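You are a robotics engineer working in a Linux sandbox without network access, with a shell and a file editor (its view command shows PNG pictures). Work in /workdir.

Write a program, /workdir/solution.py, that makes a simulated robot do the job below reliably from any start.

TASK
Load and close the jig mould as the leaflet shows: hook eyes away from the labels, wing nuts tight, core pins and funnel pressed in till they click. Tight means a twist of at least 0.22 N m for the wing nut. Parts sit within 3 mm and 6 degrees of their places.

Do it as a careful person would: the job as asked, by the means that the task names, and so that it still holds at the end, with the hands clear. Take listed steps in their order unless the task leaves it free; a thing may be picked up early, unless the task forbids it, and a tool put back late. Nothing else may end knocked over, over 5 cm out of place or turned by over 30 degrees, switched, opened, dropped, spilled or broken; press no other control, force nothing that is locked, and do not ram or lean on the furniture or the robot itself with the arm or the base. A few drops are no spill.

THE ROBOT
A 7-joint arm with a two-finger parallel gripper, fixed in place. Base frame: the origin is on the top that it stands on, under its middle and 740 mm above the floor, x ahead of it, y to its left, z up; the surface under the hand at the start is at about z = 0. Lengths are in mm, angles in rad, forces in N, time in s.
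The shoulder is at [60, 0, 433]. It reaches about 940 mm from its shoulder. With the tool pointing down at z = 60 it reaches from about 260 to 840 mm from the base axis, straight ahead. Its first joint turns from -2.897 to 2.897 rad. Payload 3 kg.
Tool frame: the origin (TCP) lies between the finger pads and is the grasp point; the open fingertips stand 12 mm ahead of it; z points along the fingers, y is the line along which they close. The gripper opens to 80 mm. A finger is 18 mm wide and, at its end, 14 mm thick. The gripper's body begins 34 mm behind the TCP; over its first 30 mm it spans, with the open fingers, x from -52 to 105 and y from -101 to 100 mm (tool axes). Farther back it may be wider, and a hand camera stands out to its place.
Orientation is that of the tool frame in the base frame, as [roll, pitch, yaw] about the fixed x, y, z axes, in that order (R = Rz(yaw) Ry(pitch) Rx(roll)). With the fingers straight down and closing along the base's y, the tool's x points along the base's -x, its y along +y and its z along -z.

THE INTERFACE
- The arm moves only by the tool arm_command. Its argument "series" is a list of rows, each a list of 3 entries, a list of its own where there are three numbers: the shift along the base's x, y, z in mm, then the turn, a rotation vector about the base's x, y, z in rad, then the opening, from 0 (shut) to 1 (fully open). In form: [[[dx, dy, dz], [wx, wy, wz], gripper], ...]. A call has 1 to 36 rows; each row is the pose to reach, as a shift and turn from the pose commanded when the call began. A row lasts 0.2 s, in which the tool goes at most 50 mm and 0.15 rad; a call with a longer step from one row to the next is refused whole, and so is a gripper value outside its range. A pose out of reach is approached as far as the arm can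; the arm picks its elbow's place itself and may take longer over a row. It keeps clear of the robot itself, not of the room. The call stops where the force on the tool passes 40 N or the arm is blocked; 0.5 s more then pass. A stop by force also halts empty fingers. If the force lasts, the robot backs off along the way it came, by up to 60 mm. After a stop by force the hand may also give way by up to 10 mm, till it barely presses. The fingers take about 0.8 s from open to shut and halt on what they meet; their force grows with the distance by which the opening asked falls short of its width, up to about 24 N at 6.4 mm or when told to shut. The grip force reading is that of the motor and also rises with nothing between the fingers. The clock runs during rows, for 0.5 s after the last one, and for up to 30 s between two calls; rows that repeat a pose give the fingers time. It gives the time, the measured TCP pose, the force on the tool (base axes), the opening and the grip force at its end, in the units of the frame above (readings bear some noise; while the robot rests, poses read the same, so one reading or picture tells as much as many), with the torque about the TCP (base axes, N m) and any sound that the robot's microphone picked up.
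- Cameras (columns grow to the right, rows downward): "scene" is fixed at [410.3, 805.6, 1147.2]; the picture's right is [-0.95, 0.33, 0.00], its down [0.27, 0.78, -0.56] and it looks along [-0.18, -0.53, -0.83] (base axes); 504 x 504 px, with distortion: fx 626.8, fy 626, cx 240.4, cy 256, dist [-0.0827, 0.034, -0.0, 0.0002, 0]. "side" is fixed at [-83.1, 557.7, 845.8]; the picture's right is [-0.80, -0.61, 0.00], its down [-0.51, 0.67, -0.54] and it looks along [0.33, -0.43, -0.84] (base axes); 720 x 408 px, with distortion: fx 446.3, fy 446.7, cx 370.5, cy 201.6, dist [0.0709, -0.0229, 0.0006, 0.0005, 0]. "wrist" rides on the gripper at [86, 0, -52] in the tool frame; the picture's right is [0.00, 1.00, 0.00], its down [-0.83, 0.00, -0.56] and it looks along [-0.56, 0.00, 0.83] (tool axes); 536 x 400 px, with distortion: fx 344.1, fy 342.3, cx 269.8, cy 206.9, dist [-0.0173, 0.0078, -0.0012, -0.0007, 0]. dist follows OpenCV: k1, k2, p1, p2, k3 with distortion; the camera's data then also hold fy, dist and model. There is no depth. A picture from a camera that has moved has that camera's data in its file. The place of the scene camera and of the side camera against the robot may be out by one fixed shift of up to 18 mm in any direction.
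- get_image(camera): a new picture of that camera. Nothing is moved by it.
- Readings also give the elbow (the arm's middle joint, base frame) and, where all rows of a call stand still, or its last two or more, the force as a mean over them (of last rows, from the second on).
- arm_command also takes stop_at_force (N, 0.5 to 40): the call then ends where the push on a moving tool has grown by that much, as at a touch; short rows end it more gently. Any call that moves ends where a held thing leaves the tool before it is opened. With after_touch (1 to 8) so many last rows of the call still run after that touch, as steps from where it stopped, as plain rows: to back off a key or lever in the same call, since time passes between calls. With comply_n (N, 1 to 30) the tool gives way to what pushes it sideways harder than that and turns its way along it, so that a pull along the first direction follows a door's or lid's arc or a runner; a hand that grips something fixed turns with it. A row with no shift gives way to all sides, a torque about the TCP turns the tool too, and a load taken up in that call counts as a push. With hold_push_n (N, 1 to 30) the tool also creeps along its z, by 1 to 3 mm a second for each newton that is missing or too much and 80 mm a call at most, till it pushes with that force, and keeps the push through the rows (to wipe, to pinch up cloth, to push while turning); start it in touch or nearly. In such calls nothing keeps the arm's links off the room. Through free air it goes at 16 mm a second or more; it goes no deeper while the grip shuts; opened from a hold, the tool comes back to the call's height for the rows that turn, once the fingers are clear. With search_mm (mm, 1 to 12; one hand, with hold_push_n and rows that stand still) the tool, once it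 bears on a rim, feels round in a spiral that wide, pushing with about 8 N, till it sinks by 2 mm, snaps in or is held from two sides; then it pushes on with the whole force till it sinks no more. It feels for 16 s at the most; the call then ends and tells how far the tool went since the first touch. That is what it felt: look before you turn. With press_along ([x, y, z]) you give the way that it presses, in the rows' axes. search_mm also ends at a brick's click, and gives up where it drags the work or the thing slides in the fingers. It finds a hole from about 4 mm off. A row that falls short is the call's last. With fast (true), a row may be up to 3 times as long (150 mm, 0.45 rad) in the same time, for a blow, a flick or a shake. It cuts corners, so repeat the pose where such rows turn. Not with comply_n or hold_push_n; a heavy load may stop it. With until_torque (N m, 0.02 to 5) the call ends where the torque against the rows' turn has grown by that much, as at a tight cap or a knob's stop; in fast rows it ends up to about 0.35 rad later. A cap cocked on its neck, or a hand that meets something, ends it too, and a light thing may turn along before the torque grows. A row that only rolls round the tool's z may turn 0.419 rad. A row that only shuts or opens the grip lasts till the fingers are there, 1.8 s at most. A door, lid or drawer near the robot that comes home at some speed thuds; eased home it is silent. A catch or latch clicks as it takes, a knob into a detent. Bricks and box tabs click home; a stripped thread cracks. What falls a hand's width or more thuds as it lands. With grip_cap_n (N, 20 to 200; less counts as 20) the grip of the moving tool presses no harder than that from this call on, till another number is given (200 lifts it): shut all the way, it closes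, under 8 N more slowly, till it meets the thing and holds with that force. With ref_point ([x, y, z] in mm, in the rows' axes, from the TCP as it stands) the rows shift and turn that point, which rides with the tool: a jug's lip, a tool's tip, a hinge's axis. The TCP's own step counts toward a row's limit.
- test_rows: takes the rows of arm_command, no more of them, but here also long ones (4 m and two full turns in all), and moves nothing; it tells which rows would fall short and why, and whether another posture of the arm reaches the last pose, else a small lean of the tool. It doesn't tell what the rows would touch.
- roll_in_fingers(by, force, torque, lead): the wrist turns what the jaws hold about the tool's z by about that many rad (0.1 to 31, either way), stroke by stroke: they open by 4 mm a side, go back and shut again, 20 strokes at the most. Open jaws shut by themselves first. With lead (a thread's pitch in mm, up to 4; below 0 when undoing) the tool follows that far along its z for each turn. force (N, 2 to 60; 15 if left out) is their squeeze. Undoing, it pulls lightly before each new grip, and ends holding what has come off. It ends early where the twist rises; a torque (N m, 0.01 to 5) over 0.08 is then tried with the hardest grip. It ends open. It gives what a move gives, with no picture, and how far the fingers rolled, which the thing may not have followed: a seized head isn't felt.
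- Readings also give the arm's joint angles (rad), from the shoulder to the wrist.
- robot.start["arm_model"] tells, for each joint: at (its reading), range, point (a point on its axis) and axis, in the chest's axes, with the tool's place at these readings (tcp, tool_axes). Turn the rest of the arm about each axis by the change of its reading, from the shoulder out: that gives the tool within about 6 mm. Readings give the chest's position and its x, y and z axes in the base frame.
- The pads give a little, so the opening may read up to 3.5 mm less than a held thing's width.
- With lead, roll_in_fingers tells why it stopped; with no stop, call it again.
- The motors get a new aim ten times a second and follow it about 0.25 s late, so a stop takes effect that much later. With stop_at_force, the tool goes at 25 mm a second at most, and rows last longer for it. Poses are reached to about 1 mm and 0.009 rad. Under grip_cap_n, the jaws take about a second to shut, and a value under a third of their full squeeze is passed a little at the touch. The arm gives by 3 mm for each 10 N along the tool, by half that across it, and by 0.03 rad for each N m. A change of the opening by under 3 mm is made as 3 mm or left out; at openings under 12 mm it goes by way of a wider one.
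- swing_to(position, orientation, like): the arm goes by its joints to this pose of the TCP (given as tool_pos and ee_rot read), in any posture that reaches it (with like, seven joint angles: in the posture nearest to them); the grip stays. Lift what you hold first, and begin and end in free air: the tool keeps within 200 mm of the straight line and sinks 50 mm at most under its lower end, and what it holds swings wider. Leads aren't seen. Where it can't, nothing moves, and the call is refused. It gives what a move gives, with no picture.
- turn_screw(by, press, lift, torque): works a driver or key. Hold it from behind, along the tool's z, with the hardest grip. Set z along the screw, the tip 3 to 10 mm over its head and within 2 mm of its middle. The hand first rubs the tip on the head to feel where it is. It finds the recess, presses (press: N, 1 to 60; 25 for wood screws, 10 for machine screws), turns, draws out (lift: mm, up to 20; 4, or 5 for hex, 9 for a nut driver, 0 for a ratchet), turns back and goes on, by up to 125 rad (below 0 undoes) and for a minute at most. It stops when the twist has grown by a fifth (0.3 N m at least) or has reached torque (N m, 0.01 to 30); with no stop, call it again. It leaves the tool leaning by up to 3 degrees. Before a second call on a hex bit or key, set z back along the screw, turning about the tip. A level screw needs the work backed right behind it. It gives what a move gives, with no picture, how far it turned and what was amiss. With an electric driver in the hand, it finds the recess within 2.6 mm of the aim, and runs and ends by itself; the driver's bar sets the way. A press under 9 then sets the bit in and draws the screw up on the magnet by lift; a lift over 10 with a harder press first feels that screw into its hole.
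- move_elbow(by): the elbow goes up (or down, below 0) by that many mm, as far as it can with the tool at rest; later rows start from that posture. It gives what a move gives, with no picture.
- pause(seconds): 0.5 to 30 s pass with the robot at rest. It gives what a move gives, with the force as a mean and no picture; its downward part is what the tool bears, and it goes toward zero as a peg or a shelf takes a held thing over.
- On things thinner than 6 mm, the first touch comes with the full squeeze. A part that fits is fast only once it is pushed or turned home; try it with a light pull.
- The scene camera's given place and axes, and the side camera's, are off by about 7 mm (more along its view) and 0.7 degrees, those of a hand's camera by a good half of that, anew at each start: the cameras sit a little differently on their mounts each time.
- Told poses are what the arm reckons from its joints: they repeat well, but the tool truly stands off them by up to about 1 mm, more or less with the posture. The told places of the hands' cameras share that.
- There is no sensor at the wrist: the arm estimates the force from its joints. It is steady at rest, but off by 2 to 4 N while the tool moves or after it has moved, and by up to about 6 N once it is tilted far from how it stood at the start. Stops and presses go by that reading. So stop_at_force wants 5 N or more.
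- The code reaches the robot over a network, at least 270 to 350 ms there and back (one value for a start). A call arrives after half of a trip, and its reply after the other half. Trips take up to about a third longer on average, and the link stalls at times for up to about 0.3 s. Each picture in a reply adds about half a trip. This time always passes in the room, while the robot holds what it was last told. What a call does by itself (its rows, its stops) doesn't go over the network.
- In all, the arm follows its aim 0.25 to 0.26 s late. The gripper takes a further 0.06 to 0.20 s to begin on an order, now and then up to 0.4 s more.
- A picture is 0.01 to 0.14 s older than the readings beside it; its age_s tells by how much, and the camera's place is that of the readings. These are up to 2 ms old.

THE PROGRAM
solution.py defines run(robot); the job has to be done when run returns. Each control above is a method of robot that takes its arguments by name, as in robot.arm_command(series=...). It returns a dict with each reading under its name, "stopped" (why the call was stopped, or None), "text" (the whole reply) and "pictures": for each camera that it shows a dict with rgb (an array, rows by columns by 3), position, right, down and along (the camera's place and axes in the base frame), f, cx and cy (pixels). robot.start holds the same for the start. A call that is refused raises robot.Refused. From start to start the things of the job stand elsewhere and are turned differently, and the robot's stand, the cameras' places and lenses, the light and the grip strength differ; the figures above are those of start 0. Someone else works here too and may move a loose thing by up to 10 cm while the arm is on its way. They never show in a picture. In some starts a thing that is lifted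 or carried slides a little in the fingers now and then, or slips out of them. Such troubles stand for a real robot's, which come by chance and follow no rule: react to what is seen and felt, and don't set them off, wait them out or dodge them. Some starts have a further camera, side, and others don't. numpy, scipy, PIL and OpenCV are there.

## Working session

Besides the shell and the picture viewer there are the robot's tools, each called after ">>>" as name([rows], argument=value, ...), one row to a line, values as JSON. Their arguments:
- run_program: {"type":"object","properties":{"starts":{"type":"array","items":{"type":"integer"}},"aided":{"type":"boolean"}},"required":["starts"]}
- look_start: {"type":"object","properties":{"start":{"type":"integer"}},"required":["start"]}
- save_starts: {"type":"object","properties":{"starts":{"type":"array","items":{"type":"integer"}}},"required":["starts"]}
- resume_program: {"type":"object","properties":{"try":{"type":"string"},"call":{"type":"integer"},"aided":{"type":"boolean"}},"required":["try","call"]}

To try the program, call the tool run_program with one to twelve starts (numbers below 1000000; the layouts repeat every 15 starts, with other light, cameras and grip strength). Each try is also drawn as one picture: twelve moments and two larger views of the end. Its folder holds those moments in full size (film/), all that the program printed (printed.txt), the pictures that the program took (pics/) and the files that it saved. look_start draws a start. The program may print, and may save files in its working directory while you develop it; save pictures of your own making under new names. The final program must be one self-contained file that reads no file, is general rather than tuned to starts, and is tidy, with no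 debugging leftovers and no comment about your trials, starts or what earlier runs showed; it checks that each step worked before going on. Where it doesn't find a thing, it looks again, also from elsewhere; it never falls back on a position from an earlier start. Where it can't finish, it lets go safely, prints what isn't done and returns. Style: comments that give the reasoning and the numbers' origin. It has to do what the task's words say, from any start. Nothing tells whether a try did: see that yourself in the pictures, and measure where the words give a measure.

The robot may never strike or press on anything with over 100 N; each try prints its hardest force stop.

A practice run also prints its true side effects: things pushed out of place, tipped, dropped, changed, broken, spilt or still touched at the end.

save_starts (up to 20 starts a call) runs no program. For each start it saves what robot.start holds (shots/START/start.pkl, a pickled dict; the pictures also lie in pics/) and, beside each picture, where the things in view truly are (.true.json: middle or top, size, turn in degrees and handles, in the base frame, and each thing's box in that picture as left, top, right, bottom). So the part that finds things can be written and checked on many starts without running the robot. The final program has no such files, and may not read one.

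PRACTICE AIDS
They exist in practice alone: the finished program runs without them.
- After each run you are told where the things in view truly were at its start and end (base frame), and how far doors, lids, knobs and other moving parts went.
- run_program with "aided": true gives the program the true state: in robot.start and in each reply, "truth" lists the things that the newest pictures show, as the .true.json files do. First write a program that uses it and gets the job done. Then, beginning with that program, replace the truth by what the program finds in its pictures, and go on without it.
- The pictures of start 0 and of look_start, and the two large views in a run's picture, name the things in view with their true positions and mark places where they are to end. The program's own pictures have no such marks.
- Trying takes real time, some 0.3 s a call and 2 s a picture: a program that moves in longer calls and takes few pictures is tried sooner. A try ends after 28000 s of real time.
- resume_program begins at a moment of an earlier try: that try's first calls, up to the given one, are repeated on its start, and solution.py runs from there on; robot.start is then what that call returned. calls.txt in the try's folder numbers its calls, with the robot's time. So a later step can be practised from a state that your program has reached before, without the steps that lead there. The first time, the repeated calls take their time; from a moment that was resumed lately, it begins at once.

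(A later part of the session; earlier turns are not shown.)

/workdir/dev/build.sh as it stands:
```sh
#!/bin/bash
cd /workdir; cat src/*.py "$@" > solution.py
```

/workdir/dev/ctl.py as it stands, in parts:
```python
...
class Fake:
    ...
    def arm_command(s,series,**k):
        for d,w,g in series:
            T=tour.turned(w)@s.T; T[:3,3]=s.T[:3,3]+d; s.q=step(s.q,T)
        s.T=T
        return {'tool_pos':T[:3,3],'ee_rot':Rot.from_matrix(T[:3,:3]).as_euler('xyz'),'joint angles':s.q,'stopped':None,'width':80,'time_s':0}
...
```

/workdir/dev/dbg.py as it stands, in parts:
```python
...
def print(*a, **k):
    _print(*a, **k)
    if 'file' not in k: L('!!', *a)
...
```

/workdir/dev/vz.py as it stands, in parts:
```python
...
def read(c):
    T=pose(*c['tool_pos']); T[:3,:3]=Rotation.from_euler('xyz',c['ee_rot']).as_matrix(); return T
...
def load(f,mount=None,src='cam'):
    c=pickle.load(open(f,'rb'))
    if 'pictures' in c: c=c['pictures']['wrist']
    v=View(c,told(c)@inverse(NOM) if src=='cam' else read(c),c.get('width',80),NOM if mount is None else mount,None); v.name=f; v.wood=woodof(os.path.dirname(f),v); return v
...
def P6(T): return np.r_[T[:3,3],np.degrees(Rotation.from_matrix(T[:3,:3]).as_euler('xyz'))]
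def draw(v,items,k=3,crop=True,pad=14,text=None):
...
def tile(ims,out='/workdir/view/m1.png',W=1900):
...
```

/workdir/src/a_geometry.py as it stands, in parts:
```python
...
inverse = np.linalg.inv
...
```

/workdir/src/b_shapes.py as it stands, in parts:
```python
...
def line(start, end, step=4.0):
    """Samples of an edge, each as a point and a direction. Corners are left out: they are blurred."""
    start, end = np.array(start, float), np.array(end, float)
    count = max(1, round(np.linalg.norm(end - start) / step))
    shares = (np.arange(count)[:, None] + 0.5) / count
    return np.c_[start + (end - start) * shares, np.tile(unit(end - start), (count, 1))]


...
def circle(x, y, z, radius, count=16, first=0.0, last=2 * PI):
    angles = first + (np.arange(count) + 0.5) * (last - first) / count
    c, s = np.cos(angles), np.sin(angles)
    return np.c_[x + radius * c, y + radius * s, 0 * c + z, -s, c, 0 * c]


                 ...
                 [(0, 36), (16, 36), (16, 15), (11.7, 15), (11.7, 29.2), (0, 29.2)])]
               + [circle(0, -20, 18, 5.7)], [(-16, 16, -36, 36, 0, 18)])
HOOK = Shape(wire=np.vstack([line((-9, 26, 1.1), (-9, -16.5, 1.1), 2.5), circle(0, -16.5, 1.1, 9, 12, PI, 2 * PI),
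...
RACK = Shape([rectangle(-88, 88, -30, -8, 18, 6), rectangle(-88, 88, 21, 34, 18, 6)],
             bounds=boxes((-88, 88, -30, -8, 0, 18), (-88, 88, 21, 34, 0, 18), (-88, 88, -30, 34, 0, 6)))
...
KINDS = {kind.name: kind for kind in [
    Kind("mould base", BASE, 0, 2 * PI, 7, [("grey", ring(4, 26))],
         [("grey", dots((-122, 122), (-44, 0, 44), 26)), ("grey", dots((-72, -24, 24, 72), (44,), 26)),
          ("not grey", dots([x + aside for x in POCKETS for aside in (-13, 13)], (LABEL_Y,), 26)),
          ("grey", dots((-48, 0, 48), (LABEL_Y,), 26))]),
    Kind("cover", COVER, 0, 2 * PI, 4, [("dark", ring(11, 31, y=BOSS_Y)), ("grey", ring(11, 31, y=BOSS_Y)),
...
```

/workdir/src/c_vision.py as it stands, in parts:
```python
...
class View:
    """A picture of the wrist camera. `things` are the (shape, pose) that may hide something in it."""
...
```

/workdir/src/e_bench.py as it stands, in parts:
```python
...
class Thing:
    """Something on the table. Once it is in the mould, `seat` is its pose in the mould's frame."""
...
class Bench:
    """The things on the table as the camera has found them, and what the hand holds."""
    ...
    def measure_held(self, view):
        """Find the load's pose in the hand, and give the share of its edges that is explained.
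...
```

```bash
cd /workdir; ls runs/033_start16 | head -20; cut -c1-190 runs/033_start16/log.txt
```

```text
calls.txt
film
film.png
log.txt
pics
printed.txt
solution.py
state_00.pk
state_01.pk
state_02.pk
state_03.pk
state_04.pk
v001.pkl
v002.pkl
v003.pkl
v004.pkl
v005.pkl
v006.pkl
v007.pkl
v008.pkl
[0] == 0 finding the parts t 0.0 cpu 0 wall 0
[34] survey 10 views; mount [-1.7 -3.1 -1.  -0.2  0.4 -0. ] strangers 11 cpu 53
[34]     mould base 244,64,-90; leaflet 461,20,-88; cover 389,69,-86; red insert 105,227,-86; blue insert 377,261,-106; yellow insert 329,361,-88; green insert 235,242,-94; funnel 363,-271,-
[34] == 1 insert 1 t 71.5 cpu 53 wall 93
[34]  slide red insert [105.4 227.    0.   -0.    0.  -86.1] [-49.75 120.1 ]
[39]  v11 follow red insert [105.6 227.8  -0.    0.    0.  -86.1] err [ 0.6  0.8 -0. ] -0.1
[42]    cmd {'stop_at_force': 6} z 32.9 F [1.1, 1.2, 2.9] T 0.04 w 80.0 stopped in row 8: the force on the tool changed by as much a
[43]    cmd {'hold_push_n': 9} z 15.0 F [-0.2, -4.3, 7.5] T -0.36 w 80.0 
[47] !! the red insert is not where it was; looking round again
[70]    swing
[73] survey 5 views; mount [-1.7 -3.1 -1.  -0.2  0.4 -0. ] strangers 11 cpu 88
[73]     mould base 244,64,-90; leaflet 461,20,-88; cover 389,69,-86; red insert 91,260,-84; blue insert 377,261,-105; yellow insert 329,361,-87; green insert 235,241,-94; funnel 363,-271,-0
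[73]  slide red insert [ 90.7 259.9   0.   -0.    0.  -83.9] [-34.44  83.15]
[78]  v18 follow red insert [ 90.9 260.4  -0.    0.    0.  -83.7] err [ 0.9  0.4 -0. ] 0.3
[81]    cmd {'stop_at_force': 6} z 32.1 F [-0.3, 1.1, 1.5] T 0.0 w 0.0 stopped in row 7: the force on the tool changed by as much a
[82]    cmd {'hold_push_n': 9} z 31.9 F [1.6, -3.0, 9.3] T -0.13 w 0.0 
[87]  v19 follow red insert [ 57.1 343.1  -0.    0.    0.  -83.6] err [ 1.1  0.1 -0. ] 0.4
[87]  slid red insert [-34.44  83.15] True
[91]  v20 measure red insert True err [ 1.1 -0.2 -0. ] 0.3
[93]  v21 measure red insert True err [ 1.  0. -0.] 0.4
[95]    cmd {'stop_at_force': 7} z 24.2 F [0.7, 0.7, 1.1] T 0.03 w 47.5 
[96]  picked red insert [  0.  -14.   23.5 180.    0.   90. ] w 31.5 q [ 0.5   0.96  0.71  2.5  -1.86  0.58 -0.38]
[101]  v22 held 0.82 [ 0.1 -0.1  0.5 -0.1  0.  -0.1] err [ 0.4  0.4 -0.3] -0.0
[101]  v22 mould 0.85 [245.95  65.01  -0.05] -89.96
[104]  v23 held 0.92 [ 0.3 -0.2  0.5 -0.2 -0.1 -0.1] err [ 0.7  0.3 -0.4] -0.0
[104]  v23 mould 0.8 [245.95  64.98   0.15] -89.93
[106]  v24 held 0.9 [ 0.3 -0.2  0.4 -0.2 -0.1 -0.1] err [ 0.6  0.4 -0.4] -0.0
[106]  v24 mould 0.83 [245.84  65.03   0.13] -90.02
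[108]  v25 held 0.88 [ 0.3 -0.2  0.4 -0.3 -0.1 -0.1] err [ 0.8 -0.1  0.2] 0.0
[108]  v25 mould 0.85 [246.05  65.05   0.04] -89.97
[110]    cmd {'stop_at_force': 6} z 48.5 F [-0.3, 0.6, 1.4] T 0.01 w 31.5 stopped in row 6: the force on the tool changed by as much a
[111]    cmd {'hold_push_n': 14, 'search_mm': 3} z 42.3 F [0.1, 0.8, 2.0] T 0.0 w 31.2 stopped in row 5: the force on the tool passed its limit at 
[112]    cmd {'hold_push_n': 12} z 42.1 F [0.2, -1.7, 11.0] T -0.16 w 31.5 
[112]  let go at 0.4
[118]    cmd {'stop_at_force': 6} z 48.8 F [1.1, 0.4, 2.5] T 0.03 w 12.5 stopped in row 12: the force on the tool changed by as much 
[119]    cmd {'hold_push_n': 28} z 47.9 F [1.9, -1.5, 25.4] T 0.0 w 12.5 
[121]  pushed -0.1 False
[124]  v26 mould 0.82 [245.67  65.9    0.1 ] -90.14
[124]  v26 inspect [ 0.1 -0.3 -0.   0.2 -0.   0.1] err [ 0.8 -0.1  0.1] -0.1
[124] == 2 insert 2 t 250.3 cpu 92 wall 252
[129]  v27 measure blue insert True err [ 0.6 -0.3  0. ] 0.3
[131]  v28 measure blue insert True err [ 0.5 -0.1  0. ] 0.3
[133]    cmd {'stop_at_force': 7} z 23.7 F [0.4, 0.2, 1.6] T 0.06 w 48.0 
[134]  picked blue insert [  0.  -14.   23.5 180.    0.   90. ] w 31.5 q [ 0.06  0.8   0.41  2.36 -1.51  0.3  -1.02]
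[139]  v29 held 0.89 [ 0.2 -0.  -0.2 -0.  -0.3  0.1] err [0.5 0.4 0.2] -0.3
[139]  v29 mould 0.88 [245.87  65.98  -0.24] -90.14
[142]  v30 held 0.88 [ 0.3 -0.  -0.3  0.  -0.3  0. ] err [0.9 0.3 0.2] -0.3
[142]  v30 mould 0.87 [245.59  66.16   0.15] -90.0
[144]  v31 held 0.89 [ 0.3 -0.  -0.2 -0.  -0.3  0. ] err [1.2 0.4 0.3] 0.2
[144]  v31 mould 0.89 [245.98  65.96   0.16] -90.01
[145]    cmd {'stop_at_force': 6} z 47.0 F [-1.2, 1.1, 0.4] T 0.0 w 31.5 stopped in row 7: the force on the tool changed by as much a
[146]    cmd {'hold_push_n': 12} z 44.3 F [0.7, -0.4, 7.4] T -0.13 w 31.5 
[146]  let go at 2.9
[151]    cmd {'stop_at_force': 6} z 51.5 F [0.5, 0.8, 1.7] T -0.07 w 11.5 stopped in row 11: the force on the tool changed by as much 
[152]    cmd {'hold_push_n': 28} z 47.8 F [1.6, -1.3, 27.2] T -0.12 w 11.8 
[154]  pushed -0.4 False
[157]  v32 mould 0.78 [246.34  66.64   0.37] -89.88
[157]  v32 inspect [-0.1  0.2  0.   0.3 -0.1 -0. ] err [ 1.3 -0.4  0.4] 0.1
[157] == 3 insert 3 t 297.4 cpu 94 wall 290
[162]  v33 measure yellow insert True err [ 1.4  0.2 -0. ] -0.4
[164]  v34 measure yellow insert True err [ 1.3  0.3 -0. ] -0.4
[166]    cmd {'stop_at_force': 7} z 22.8 F [0.3, 0.2, 0.9] T 0.09 w 48.2 
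[167]  picked yellow insert [  0.  -14.   23.5 180.    0.   90. ] w 31.5 q [ 0.29  0.85  0.45  2.27 -1.38  0.34 -1.23]
[172]  v35 held 0.79 [ 0.5 -0.  -0.9  0.1 -0.3 -0.2] err [0.6 0.7 0.1] 0.1
[172]  v35 mould 0.87 [246.28  66.77   0.54] -90.12
[175]  v36 held 0.78 [ 0.3 -0.  -0.8  0.1 -0.3 -0.2] err [ 0.1 -0.6  0.4] -0.2
[175]  v36 mould 0.81 [246.13  66.4    0.66] -90.04
[176]    cmd {'stop_at_force': 6} z 44.6 F [0.0, -0.1, 0.0] T 0.01 w 31.5 stopped in row 9: the force on the tool changed by as much a
[177]    cmd {'hold_push_n': 12} z 42.7 F [-3.6, 0.6, 11.1] T 0.01 w 31.5 
[177]  let go at 1.5
[183]    cmd {'stop_at_force': 6} z 50.2 F [0.4, 0.6, 1.5] T 0.02 w 11.5 stopped in row 13: the force on the tool changed by as much 
[184]    cmd {'hold_push_n': 28} z 49.1 F [2.8, -1.9, 26.9] T 0.04 w 11.5 
[186]  pushed 0.4 False
[189]  v37 mould 0.78 [246.34  66.75   0.41] -90.11
[189]  v37 inspect [ 0.1 -0.6  0.1  1.3 -0.   0.1] err [ 1.3 -0.3 -0.6] -0.1
[189] == 4 insert 4 t 346.4 cpu 96 wall 331
[194]  v38 measure green insert True err [ 0.7 -0.2 -0. ] -0.5
[196]  v39 measure green insert True err [ 0.6 -0.1 -0. ] -0.4
[198]    cmd {'stop_at_force': 7} z 23.0 F [0.5, 1.1, 1.9] T -0.08 w 48.0 
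[199]  picked green insert [  0.   25.   23.5 180.    0.   90. ] w 31.5 q [ 0.06  0.79  0.45  2.53 -1.94  0.34 -0.74]
[204]  v40 held 0.72 [ 1.6 -0.1 -2.1  0.1  1.4  0. ] err [ 3.3 -0.4  0.8] -0.1
[204]  v40 mould 0.82 [246.35  66.56   0.61] -90.13
[207]  v41 held 0.77 [ 1.6 -0.1 -2.1  0.1  1.2  0. ] err [3.4 0.1 0.3] -0.1
[207]  v41 mould 0.62 [246.39  66.56   0.49] -90.06
[209]  v42 held 0.79 [ 1.5 -0.1 -2.   0.1  1.2 -0. ] err [ 2.6 -0.4  1.1] -0.0
[209]  v42 mould 0.6 [246.42  66.51   0.57] -90.03
[210]    cmd {'stop_at_force': 6} z 43.2 F [0.4, 0.7, -1.2] T 0.12 w 31.5 stopped in row 9: the force on the tool changed by as much a
[211]    cmd {'hold_push_n': 12} z 41.4 F [0.4, -1.5, 11.1] T 0.19 w 31.5 
[211]  let go at 1.4
[217]    cmd {'stop_at_force': 6} z 54.2 F [-0.6, 1.0, 0.4] T -0.01 w 11.5 stopped in row 8: the force on the tool changed by as much a
[218]    cmd {'hold_push_n': 28} z 53.9 F [0.4, -1.6, 26.8] T 0.03 w 11.5 
[220]  pushed 5.3 False
[223]    cmd {'stop_at_force': 6} z 50.5 F [1.5, 1.1, 0.8] T 0.05 w 11.5 stopped in row 11: the force on the tool changed by as much 
[224]    cmd {'hold_push_n': 28} z 50.1 F [1.1, -2.5, 26.7] T 0.04 w 11.2 
[226]  pushed 1.5 False
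[229]    cmd {'stop_at_force': 6} z 56.6 F [0.8, -0.1, 0.4] T -0.07 w 11.5 stopped in row 8: the force on the tool passed its limit at 
[230]    cmd {'hold_push_n': 28} z 55.7 F [1.7, -2.4, 27.5] T 0.02 w 11.5 
[231]    cmd {} z 55.6 F [2.3, -1.6, 4.3] T -0.02 w 11.5 stopped in row 3: the force on the tool passed its limit at 
[231] !! Stopped: the arm did not get there: stopped in row 3: the force on the tool passed its limit at 80 N (the readings are from after the stop); the commanded pose is now the measured o
```

```bash
cd /workdir; cut -c1-190 runs/033_start15/log.txt | tail -14
```

```text
[109]    cmd {'hold_push_n': 28} z 48.3 F [0.2, -2.6, 30.4] T 0.0 w 12.5 
[111]  pushed 0.1 False
[114]  v23 mould 0.77 [245.21  67.43   0.94] -89.99
[114]  v23 inspect [-0.  -0.  -0.2  0.2 -0.1  0.1] err [0.2 0.4 0.9] 0.0
[114] == 3 insert 3 t 193.4 cpu 57 wall 203
[120]  v24 measure yellow insert True err [-0.2  1.2 -0. ] -0.0
[122]  v25 measure yellow insert True err [-0.3  1.1 -0. ] -0.0
[124]    cmd {'stop_at_force': 7} z 24.1 F [-0.8, -0.3, 0.6] T -0.06 w 47.8 
[125]  picked yellow insert [   0.    25.    23.5 -180.    11.5  -90. ] w 31.2 q [ 0.99  0.83 -0.23  2.21 -0.05  0.01  1.11]
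[130]    swing
[131]    swing
[132]    swing
[133]    swing
[135] !! Stopped: no way to the seat of the yellow insert. Not done: insert 3, insert 4, hook 1, hook 2, hook 3, hook 4, putting the hooks' rack back, dowel 1, dowel 2, the cover, washer 1, 
```

```bash
cd /workdir; tail -16 runs/033_start16/calls.txt | cut -c1-260; ls runs/033_start16/film
```

```text
216 385.7 s arm_command
217 388.3 s arm_command
218 390.7 s arm_command
219 392.1 s arm_command
220 393.1 s arm_command
221 394.1 s arm_command
222 395.9 s arm_command
223 398.9 s arm_command
224 401.3 s arm_command
225 402.7 s arm_command
226 403.7 s arm_command
227 405.5 s arm_command
228 407.3 s arm_command
229 409.6 s arm_command
230 412.5 s arm_command
231 414.0 s arm_command
00_0s.png
01_20s.png
02_67s.png
03_92s.png
04_115s.png
05_158s.png
06_188s.png
07_222s.png
08_263s.png
09_311s.png
10_363s.png
11_415s.png
```

View /workdir/runs/033_start16/film.png

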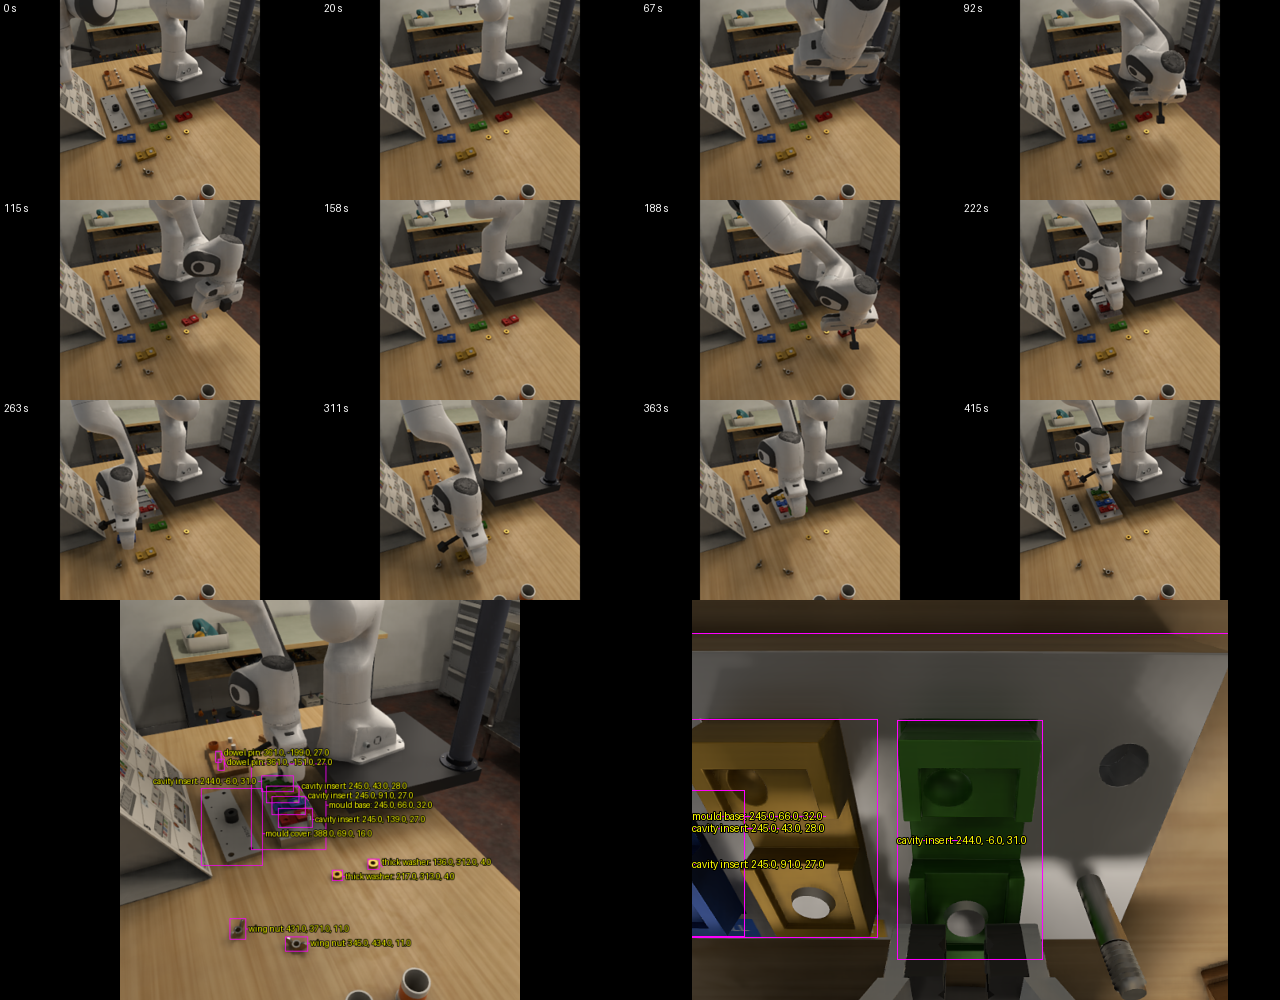

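```bash
cd /workdir; cat > solution.py <<'E'
import numpy as np
def run(robot):
    s=robot.start; print({k:s[k] for k in ('tool_pos','ee_rot','joint angles','force','elbow') if k in s}, 'arm_model' in s)
    print(robot.test_rows(series=[[[0,0,8*k],[0,0,0],.15] for k in range(1,8)])['text'][:500])
    for k in range(7):
        r=robot.arm_command(series=[[[0,0,2*j],[0,0,0],.15] for j in (1,2)]); print(r['tool_pos'],r['joint angles'],r['force'],r['stopped'])
        if r['stopped']: break
    robot.get_image(camera='scene')
E
python - <<'E'
import pickle; s=pickle.load(open('/workdir/shots/1/start.pkl','rb')); print(s['arm_model']['range'])
E
```

```text
[[-2.86234, 2.86234], [-1.72788, 1.72788], [-2.86234, 2.86234], [0.10472, 3.03687], [-2.86234, 2.86234], [-0.57596, 3.12414], [-3.64774, 2.07694]]
```

>>> resume_program(try="runs/033_start16", call=230, aided=true)

```text
start 16: the program ran to its end; ended at 422 s after 9 calls; force stops 2, the hardest at 40 N; side effects: none; picture: runs/034_start16/film.png
truly, at the start (base frame, mm): mould base middle [245.0, 65.0, 32.0], turned -90.0 degrees; cavity insert middle [105.0, 227.0, 9.0], turned -86.0 degrees; heavy jig hook middle [102.0, -178.0, 19.0], turned -60.0 degrees; cavity insert middle [376.0, 261.0, 9.0], turned -106.0 degrees; heavy jig hook middle [126.0, -220.0, 19.0], turned -60.0 degrees; cavity insert middle [328.0, 361.0, 9.0], turned -87.0 degrees; heavy jig hook middle [150.0, -262.0, 19.0], turned -60.0 degrees; cavity insert middle [234.0, 242.0, 9.0], turned -93.0 degrees; heavy jig hook middle [174.0, -303.0, 19.0], turned -60.0 degrees; dowel pin middle [361.0, -151.0, 27.0], turned -90.0 degrees; dowel pin middle [361.0, -199.0, 27.0], turned -90.0 degrees; mould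 cover middle [388.0, 69.0, 16.0], turned -86.0 degrees; thick washer middle [217.0, 313.0, 4.0], turned -116.0 degrees; thick washer middle [136.0, 312.0, 4.0], turned -93.0 degrees; wing nut middle [345.0, 434.0, 11.0], turned -39.0 degrees; wing nut middle [431.0, 371.0, 11.0], turned -137.0 degrees
truly, at the end (base frame, mm): mould base middle [245.0, 66.0, 32.0], turned -90.0 degrees; cavity insert middle [245.0, 139.0, 27.0], turned -90.0 degrees; heavy jig hook middle [102.0, -178.0, 19.0], turned -60.0 degrees; cavity insert middle [245.0, 91.0, 27.0], turned -90.0 degrees; heavy jig hook middle [126.0, -220.0, 19.0], turned -60.0 degrees; cavity insert middle [245.0, 43.0, 28.0], turned -90.0 degrees; heavy jig hook middle [150.0, -262.0, 19.0], turned -60.0 degrees; cavity insert middle [244.0, -5.0, 31.0], turned -90.0 degrees; heavy jig hook middle [174.0, -303.0, 19.0], turned -60.0 degrees; dowel pin middle [361.0, -151.0, 27.0], turned -90.0 degrees; dowel pin middle [361.0, -199.0, 27.0], turned -90.0 degrees; mould cover middle [388.0, 69.0, 16.0], turned -86.0 degrees; thick washer middle [217.0, 313.0, 4.0], turned -116.0 degrees; thick washer middle [136.0, 312.0, 4.0], turned -93.0 degrees; wing nut middle [345.0, 434.0, 11.0], turned -39.0 degrees; wing nut middle [431.0, 371.0, 11.0], turned -137.0 degrees
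{'tool_pos': [221.5, -5.0, 55.8], 'ee_rot': [3.142, 0.005, -0.004], 'joint angles': [-0.75, 0.6, 0.295, 2.831, -2.567, 0.311, -1.054], 'force': [1.7, -2.4, 27.5], 'elbow': [254.0, -148.9, 649.1]} True
every row is in reach
[221.5, -5.0, 55.8] [-0.754, 0.6, 0.297, 2.831, -2.571, 0.312, -1.051] [1.2, -1.1, 17.8] None
[221.5, -5.0, 55.9] [-0.757, 0.6, 0.3, 2.833, -2.578, 0.316, -1.047] [0.2, 0.1, 4.6] None
[221.5, -4.9, 58.8] [-0.759, 0.586, 0.302, 2.84, -2.576, 0.307, -1.047] [0.7, 1.1, -0.3] None
[221.4, -5.0, 63.2] [-0.757, 0.565, 0.302, 2.848, -2.569, 0.297, -1.049] [0.6, 0.8, -1.2] None
[221.3, -5.2, 66.9] [-0.756, 0.548, 0.302, 2.854, -2.564, 0.284, -1.051] [1.0, 0.4, -1.3] None
[221.3, -4.7, 71.2] [-0.752, 0.527, 0.304, 2.862, -2.557, 0.272, -1.054] [0.5, 1.0, -1.4] None
[221.4, -5.1, 75.4] [-0.75, 0.508, 0.302, 2.869, -2.55, 0.26, -1.058] [0.0, 0.6, -1.1] None
```

```bash
cd /workdir; cat > solution.py <<'E'
import numpy as np
def run(robot):
    def show(r): print(r['tool_pos'],r['joint angles'],r['force'],r['torque'],(r['stopped'] or '')[:70])
    r=robot.arm_command(series=[[[0,0,25*k/3],[0,0,0],.15] for k in (1,2,3)]); show(r); print(r['text'][:700])
    for k in range(4):
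        r=robot.arm_command(series=[[[0,0,4*j],[0,0,0],.15] for j in (1,2,3)]); show(r)
        if r['stopped']: break
E
```

```text
(no output)
```

>>> resume_program(try="runs/033_start16", call=230, aided=true)

```text
start 16: the program ran to its end; ended at 420 s after 5 calls; force stops 3, the hardest at 80 N; side effects: none; picture: runs/035_start16/film.png
truly, at the start (base frame, mm): mould base middle [245.0, 65.0, 32.0], turned -90.0 degrees; cavity insert middle [105.0, 227.0, 9.0], turned -86.0 degrees; heavy jig hook middle [102.0, -178.0, 19.0], turned -60.0 degrees; cavity insert middle [376.0, 261.0, 9.0], turned -106.0 degrees; heavy jig hook middle [126.0, -220.0, 19.0], turned -60.0 degrees; cavity insert middle [328.0, 361.0, 9.0], turned -87.0 degrees; heavy jig hook middle [150.0, -262.0, 19.0], turned -60.0 degrees; cavity insert middle [234.0, 242.0, 9.0], turned -93.0 degrees; heavy jig hook middle [174.0, -303.0, 19.0], turned -60.0 degrees; dowel pin middle [361.0, -151.0, 27.0], turned -90.0 degrees; dowel pin middle [361.0, -199.0, 27.0], turned -90.0 degrees; mould cover middle [388.0, 69.0, 16.0], turned -86.0 degrees; thick washer middle [217.0, 313.0, 4.0], turned -116.0 degrees; thick washer middle [136.0, 312.0, 4.0], turned -93.0 degrees; wing nut middle [345.0, 434.0, 11.0], turned -39.0 degrees; wing nut middle [431.0, 371.0, 11.0], turned -137.0 degrees
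truly, at the end (base frame, mm): mould base middle [245.0, 66.0, 32.0], turned -90.0 degrees; cavity insert middle [245.0, 139.0, 27.0], turned -90.0 degrees; heavy jig hook middle [102.0, -178.0, 19.0], turned -60.0 degrees; cavity insert middle [245.0, 91.0, 27.0], turned -90.0 degrees; heavy jig hook middle [126.0, -220.0, 19.0], turned -60.0 degrees; cavity insert middle [245.0, 43.0, 28.0], turned -90.0 degrees; heavy jig hook middle [150.0, -262.0, 19.0], turned -60.0 degrees; cavity insert middle [244.0, -6.0, 31.0], turned -90.0 degrees; heavy jig hook middle [174.0, -303.0, 19.0], turned -60.0 degrees; dowel pin middle [361.0, -151.0, 27.0], turned -90.0 degrees; dowel pin middle [361.0, -199.0, 27.0], turned -90.0 degrees; mould cover middle [388.0, 69.0, 16.0], turned -86.0 degrees; thick washer middle [217.0, 313.0, 4.0], turned -116.0 degrees; thick washer middle [136.0, 312.0, 4.0], turned -93.0 degrees; wing nut middle [345.0, 434.0, 11.0], turned -39.0 degrees; wing nut middle [431.0, 371.0, 11.0], turned -137.0 degrees
[221.8, -5.5, 55.7] [-0.754, 0.599, 0.297, 2.831, -2.573, 0.312, -1.051] [2.3, -1.6, 4.3] [0.09, -0.01, -0.02] stopped in row 3: the force on the tool passed its limit at 80 N (the 
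time_s: 414.0
tool_pos: [221.8, -5.5, 55.7]
ee_rot: [-3.142, 0.002, -0.002]
force: [2.3, -1.6, 4.3]
torque: [0.09, -0.01, -0.02]
width: 11.5
gripper_force: 0.1
joint angles: [-0.754, 0.599, 0.297, 2.831, -2.573, 0.312, -1.051]
elbow: [254.1, -148.9, 650.1]
joints allow a turn about the tool's z of: [0.524, -0.524]
chest position: [0.2, -0.3, 433.2]
chest axes: [[1.0, 0.0, -0.0002], [0.0, 1.0, 0.0002], [0.0002, -0.0002, 1.0]]
stops so far: 3, the hardest at 80 N
stopped in row 3: the force on the tool passed its limit at 80 N (the readings are from after the stop); the commanded pose is now the measured one
[221.6, -5.4, 67.7] [-0.75, 0.543, 0.298, 2.855, -2.557, 0.279, -1.056] [0.3, 1.3, -0.8] [-0.14, -0.05, -0.11] 
[221.5, -5.4, 79.8] [-0.742, 0.487, 0.297, 2.876, -2.536, 0.243, -1.066] [0.6, 0.7, -0.8] [-0.11, 0.06, -0.13] 
[221.7, -5.7, 92.1] [-0.728, 0.424, 0.29, 2.899, -2.512, 0.201, -1.08] [0.7, 0.4, -1.0] [-0.03, 0.07, -0.16] 
[221.5, -5.2, 104.0] [-0.71, 0.363, 0.279, 2.922, -2.484, 0.161, -1.098] [-0.7, 0.0, -1.7] [0.03, -0.01, -0.11]
```

```bash
cd /workdir; cat > solution.py <<'E'
import numpy as np
def run(robot):
    def show(n,r): print(n,r['tool_pos'],r['joint angles'][3:6],r['force'],(r['stopped'] or '')[:64]); return r
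    def up(d,n): return robot.arm_command(series=[[[0,0,d*k/n],[0,0,0],.15] for k in range(1,n+1)])
    def press():
        robot.arm_command(series=[[[0,0,-1.2*k],[0,0,0],.15] for k in range(1,30)],stop_at_force=6)
        show('  pressed',robot.arm_command(series=[[[0,0,0],[0,0,0],.15]]*8,hold_push_n=28,press_along=[0,0,-1]))
    for d,n in ((24,12),(24,6),(8,1),(25,3),(25,2)):
        r=show((d,n),up(d,n))
        if r['tool_pos'][2]<60: up(8,4)
        press()
    up(24,12)
E
```

```text
(no output)
```

>>> resume_program(try="runs/033_start16", call=230, aided=true)

```text
start 16: the program ran to its end; ended at 457 s after 17 calls; force stops 1, the hardest at 40 N; side effects: none; picture: runs/036_start16/film.png
truly, at the start (base frame, mm): mould base middle [245.0, 65.0, 32.0], turned -90.0 degrees; cavity insert middle [105.0, 227.0, 9.0], turned -86.0 degrees; heavy jig hook middle [102.0, -178.0, 19.0], turned -60.0 degrees; cavity insert middle [376.0, 261.0, 9.0], turned -106.0 degrees; heavy jig hook middle [126.0, -220.0, 19.0], turned -60.0 degrees; cavity insert middle [328.0, 361.0, 9.0], turned -87.0 degrees; heavy jig hook middle [150.0, -262.0, 19.0], turned -60.0 degrees; cavity insert middle [234.0, 242.0, 9.0], turned -93.0 degrees; heavy jig hook middle [174.0, -303.0, 19.0], turned -60.0 degrees; dowel pin middle [361.0, -151.0, 27.0], turned -90.0 degrees; dowel pin middle [361.0, -199.0, 27.0], turned -90.0 degrees; mould cover middle [388.0, 69.0, 16.0], turned -86.0 degrees; thick washer middle [217.0, 313.0, 4.0], turned -116.0 degrees; thick washer middle [136.0, 312.0, 4.0], turned -93.0 degrees; wing nut middle [345.0, 434.0, 11.0], turned -39.0 degrees; wing nut middle [431.0, 371.0, 11.0], turned -137.0 degrees
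truly, at the end (base frame, mm): mould base middle [245.0, 66.0, 32.0], turned -90.0 degrees; cavity insert middle [245.0, 139.0, 27.0], turned -90.0 degrees; heavy jig hook middle [102.0, -178.0, 19.0], turned -60.0 degrees; cavity insert middle [245.0, 91.0, 27.0], turned -90.0 degrees; heavy jig hook middle [126.0, -220.0, 19.0], turned -60.0 degrees; cavity insert middle [245.0, 43.0, 28.0], turned -90.0 degrees; heavy jig hook middle [150.0, -262.0, 19.0], turned -60.0 degrees; cavity insert middle [245.0, -5.0, 27.0], turned -90.0 degrees; heavy jig hook middle [174.0, -303.0, 19.0], turned -60.0 degrees; dowel pin middle [361.0, -151.0, 27.0], turned -90.0 degrees; dowel pin middle [361.0, -199.0, 27.0], turned -90.0 degrees; mould cover middle [388.0, 69.0, 16.0], turned -86.0 degrees; thick washer middle [217.0, 313.0, 4.0], turned -116.0 degrees; thick washer middle [136.0, 312.0, 4.0], turned -93.0 degrees; wing nut middle [345.0, 434.0, 11.0], turned -39.0 degrees; wing nut middle [431.0, 371.0, 11.0], turned -137.0 degrees
(24, 12) [221.3, -4.6, 71.2] [2.862, -2.555, 0.272] [-0.1, 0.8, -0.7] 
  pressed [221.9, -5.4, 55.9] [2.831, -2.58, 0.312] [0.3, 1.1, 0.6] stopped in row 2: the force on the tool passed its limit at 40 N
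(24, 6) [221.7, -5.3, 79.4] [2.876, -2.543, 0.244] [0.2, 1.1, -0.1] 
  pressed [221.3, -5.5, 48.2] [2.817, -2.594, 0.333] [2.3, -0.9, 27.9] 
(8, 1) [221.1, -5.4, 48.3] [2.817, -2.595, 0.333] [0.1, 1.3, 2.6] 
  pressed [221.4, -4.9, 48.2] [2.817, -2.594, 0.333] [1.8, -1.6, 28.4] 
(25, 3) [221.6, -5.1, 65.4] [2.85, -2.571, 0.284] [0.3, 0.8, -0.7] 
  pressed [221.5, -4.9, 48.3] [2.815, -2.595, 0.332] [2.7, -1.5, 27.5] 
(25, 2) [221.4, -5.1, 64.3] [2.847, -2.574, 0.288] [1.3, 0.2, -1.3] 
  pressed [221.6, -5.4, 48.3] [2.815, -2.597, 0.33] [1.5, -1.8, 25.7]
```

```bash
cd /workdir; dev/build.sh; cd dev; cat >> vz.py <<'E'
SHAPES={'rack':RACK,**{k:v.shape for k,v in KINDS.items()}}
def ld(run,n):
    f=glob.glob(f'/workdir/runs/{run}*/v{n:03d}.pkl')[0]; c=pickle.load(open(f,'rb'))
    th=[]
    for name,place,seat,held,wo in c['things']:
        t=Thing(name,SHAPES[name],place); t.seat=seat; t.held=held; t.wo=wo; th.append(t)
    v=View(c,c['tool'],c['width'],c['mount'],c['wood'],[(t.shape,t.place) for t in th if not t.wo]); v.th=th; v.c=c
    v.held=next((t for t in th if t.held),None); v.wo=next((t for t in th if t.wo),None); return v
E
python - <<'E'
from vz import *
ims=[]
v=ld('033_start16',40); t=v.held
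ims.append(draw(v,[(t.shape,t.place)],k=3,pad=30,text='prior'))
print(P6(v.c['in_hand']))
v2=ld('033_start16',42); t=v2.held
ims.append(draw(v2,[(t.shape,t.place)],k=3,pad=30,text='fit'))
print(P6(v2.c['in_hand']),[x for x in v2.c['truth'] if 'insert' in x['name'] and x['centre'][2]>30])
tile(ims,W=1400)
E
```

```text
[-25.39  -0.    23.14 180.     0.    90.  ]
[ -22.9    -0.17   21.94 -178.75   -0.11   90.01] [{'name': 'cavity insert', 'centre': [244.0, -5.0, 39.0], 'size': [32.0, 72.0, 18.0], 'yaw': -90.0, 'tilt': 1, 'foot_top_z': [29.0, 49.0]}]
```

View /workdir/view/m1.png

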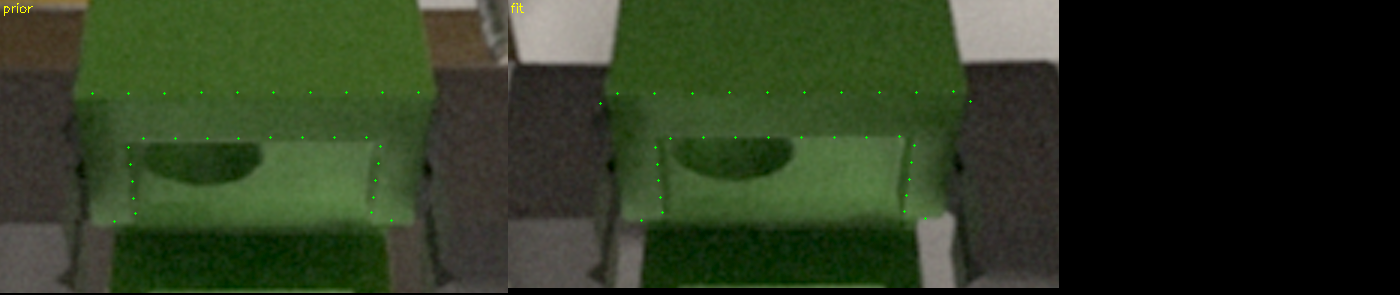

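```bash
cd /workdir; python - <<'E'
def sub(f,a,b,n=1):
    s=open(f).read(); assert s.count(a)>=1,(f,a); open(f,'w').write(s.replace(a,b) if n==0 else s.replace(a,b,n))
sub('src/b_shapes.py','''               + [circle(0, -20, 18, 5.7)], [(-16, 16, -36, 36, 0, 18)])''','''               + [circle(0, -20, 18, 5.7), *[line((-16, y, 0), (16, y, 0), 3) for y in (-36, 36)]]
               + [line((x, y, 0), (x, y, 18), 2) for x in (-16, 16) for y in (-36, 36)], [(-16, 16, -36, 36, 0, 18)])''')
E
dev/build.sh; cd dev; cat > t13.py <<'E'
from vz import *
class B: pass
ims=[]
for run in ('033_start16','033_start15'):
  first=None
  for n in range(10,60):
    try: v=ld(run,n)
    except IndexError: break
    t=v.held
    if not t: first=None; continue
    if first is None: first=v.c['in_hand']
    b=B(); b.held=t; b.in_hand=first; t.place[:]=v.tool@first
    s=Bench.measure_held(b,v)
    print(run[-2:],n,t.name,round(s,2),P6(b.in_hand@inverse(first)),first[:3,3])
    if n in (40,42,22): ims.append(draw(v,[(t.shape,t.place)],k=2,pad=30))
tile(ims,W=1400)
E
python t13.py
```

```text
16 22 red insert 0.82 [-0.35 -0.11 -0.17 -0.17 -0.02 -0.1 ] [14.32  0.   24.25]
16 23 red insert 0.9 [-0.3  -0.13 -0.1  -0.16 -0.26 -0.12] [14.32  0.   24.25]
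16 24 red insert 0.89 [-0.3  -0.13 -0.1  -0.18 -0.25 -0.12] [14.32  0.   24.25]
16 25 red insert 0.86 [-0.3  -0.14 -0.09 -0.19 -0.26 -0.11] [14.32  0.   24.25]
16 29 blue insert 0.9 [ 0.42 -0.05 -0.63 -0.06 -0.29  0.06] [13.82  0.   23.93]
16 30 blue insert 0.89 [ 0.44 -0.03 -0.63  0.01 -0.31  0.04] [13.82  0.   23.93]
16 31 blue insert 0.91 [ 0.42 -0.05 -0.61 -0.08 -0.25  0.05] [13.82  0.   23.93]
16 35 yellow insert 0.82 [-0.75 -0.03 -0.3   0.21 -0.31 -0.19] [15.22  0.   22.93]
16 36 yellow insert 0.81 [-0.73 -0.   -0.23  0.24 -0.58 -0.22] [15.22  0.   22.93]
16 40 green insert 0.8 [-0.33 -0.01 -0.28  0.01 -0.3   0.01] [-25.39  -0.    23.14]
16 41 green insert 0.85 [-0.38 -0.02 -0.27  0.03 -0.19 -0.05] [-25.39  -0.    23.14]
16 42 green insert 0.85 [-0.37 -0.02 -0.26 -0.05 -0.15 -0.02] [-25.39  -0.    23.14]
15 13 red insert 0.88 [-0.11 -0.09 -0.35 -0.06 -0.14 -0.34] [14.26  0.   23.93]
15 14 red insert 0.88 [-0.04 -0.03 -0.32  0.08 -0.43 -0.39] [14.26  0.   23.93]
15 15 red insert 0.87 [-0.05 -0.04 -0.3   0.11 -0.48 -0.38] [14.26  0.   23.93]
15 16 red insert 0.87 [-0.06 -0.05 -0.3   0.11 -0.45 -0.36] [14.26  0.   23.93]
15 20 blue insert 0.94 [-0.23 -0.06  0.09 -0.21 -0.04  0.13] [13.95  0.   23.25]
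15 21 blue insert 0.91 [-0.25 -0.06  0.12 -0.19 -0.1   0.11] [13.95  0.   23.25]
15 22 blue insert 0.89 [-0.26 -0.06  0.12 -0.18 -0.07  0.12] [13.95  0.   23.25]
```

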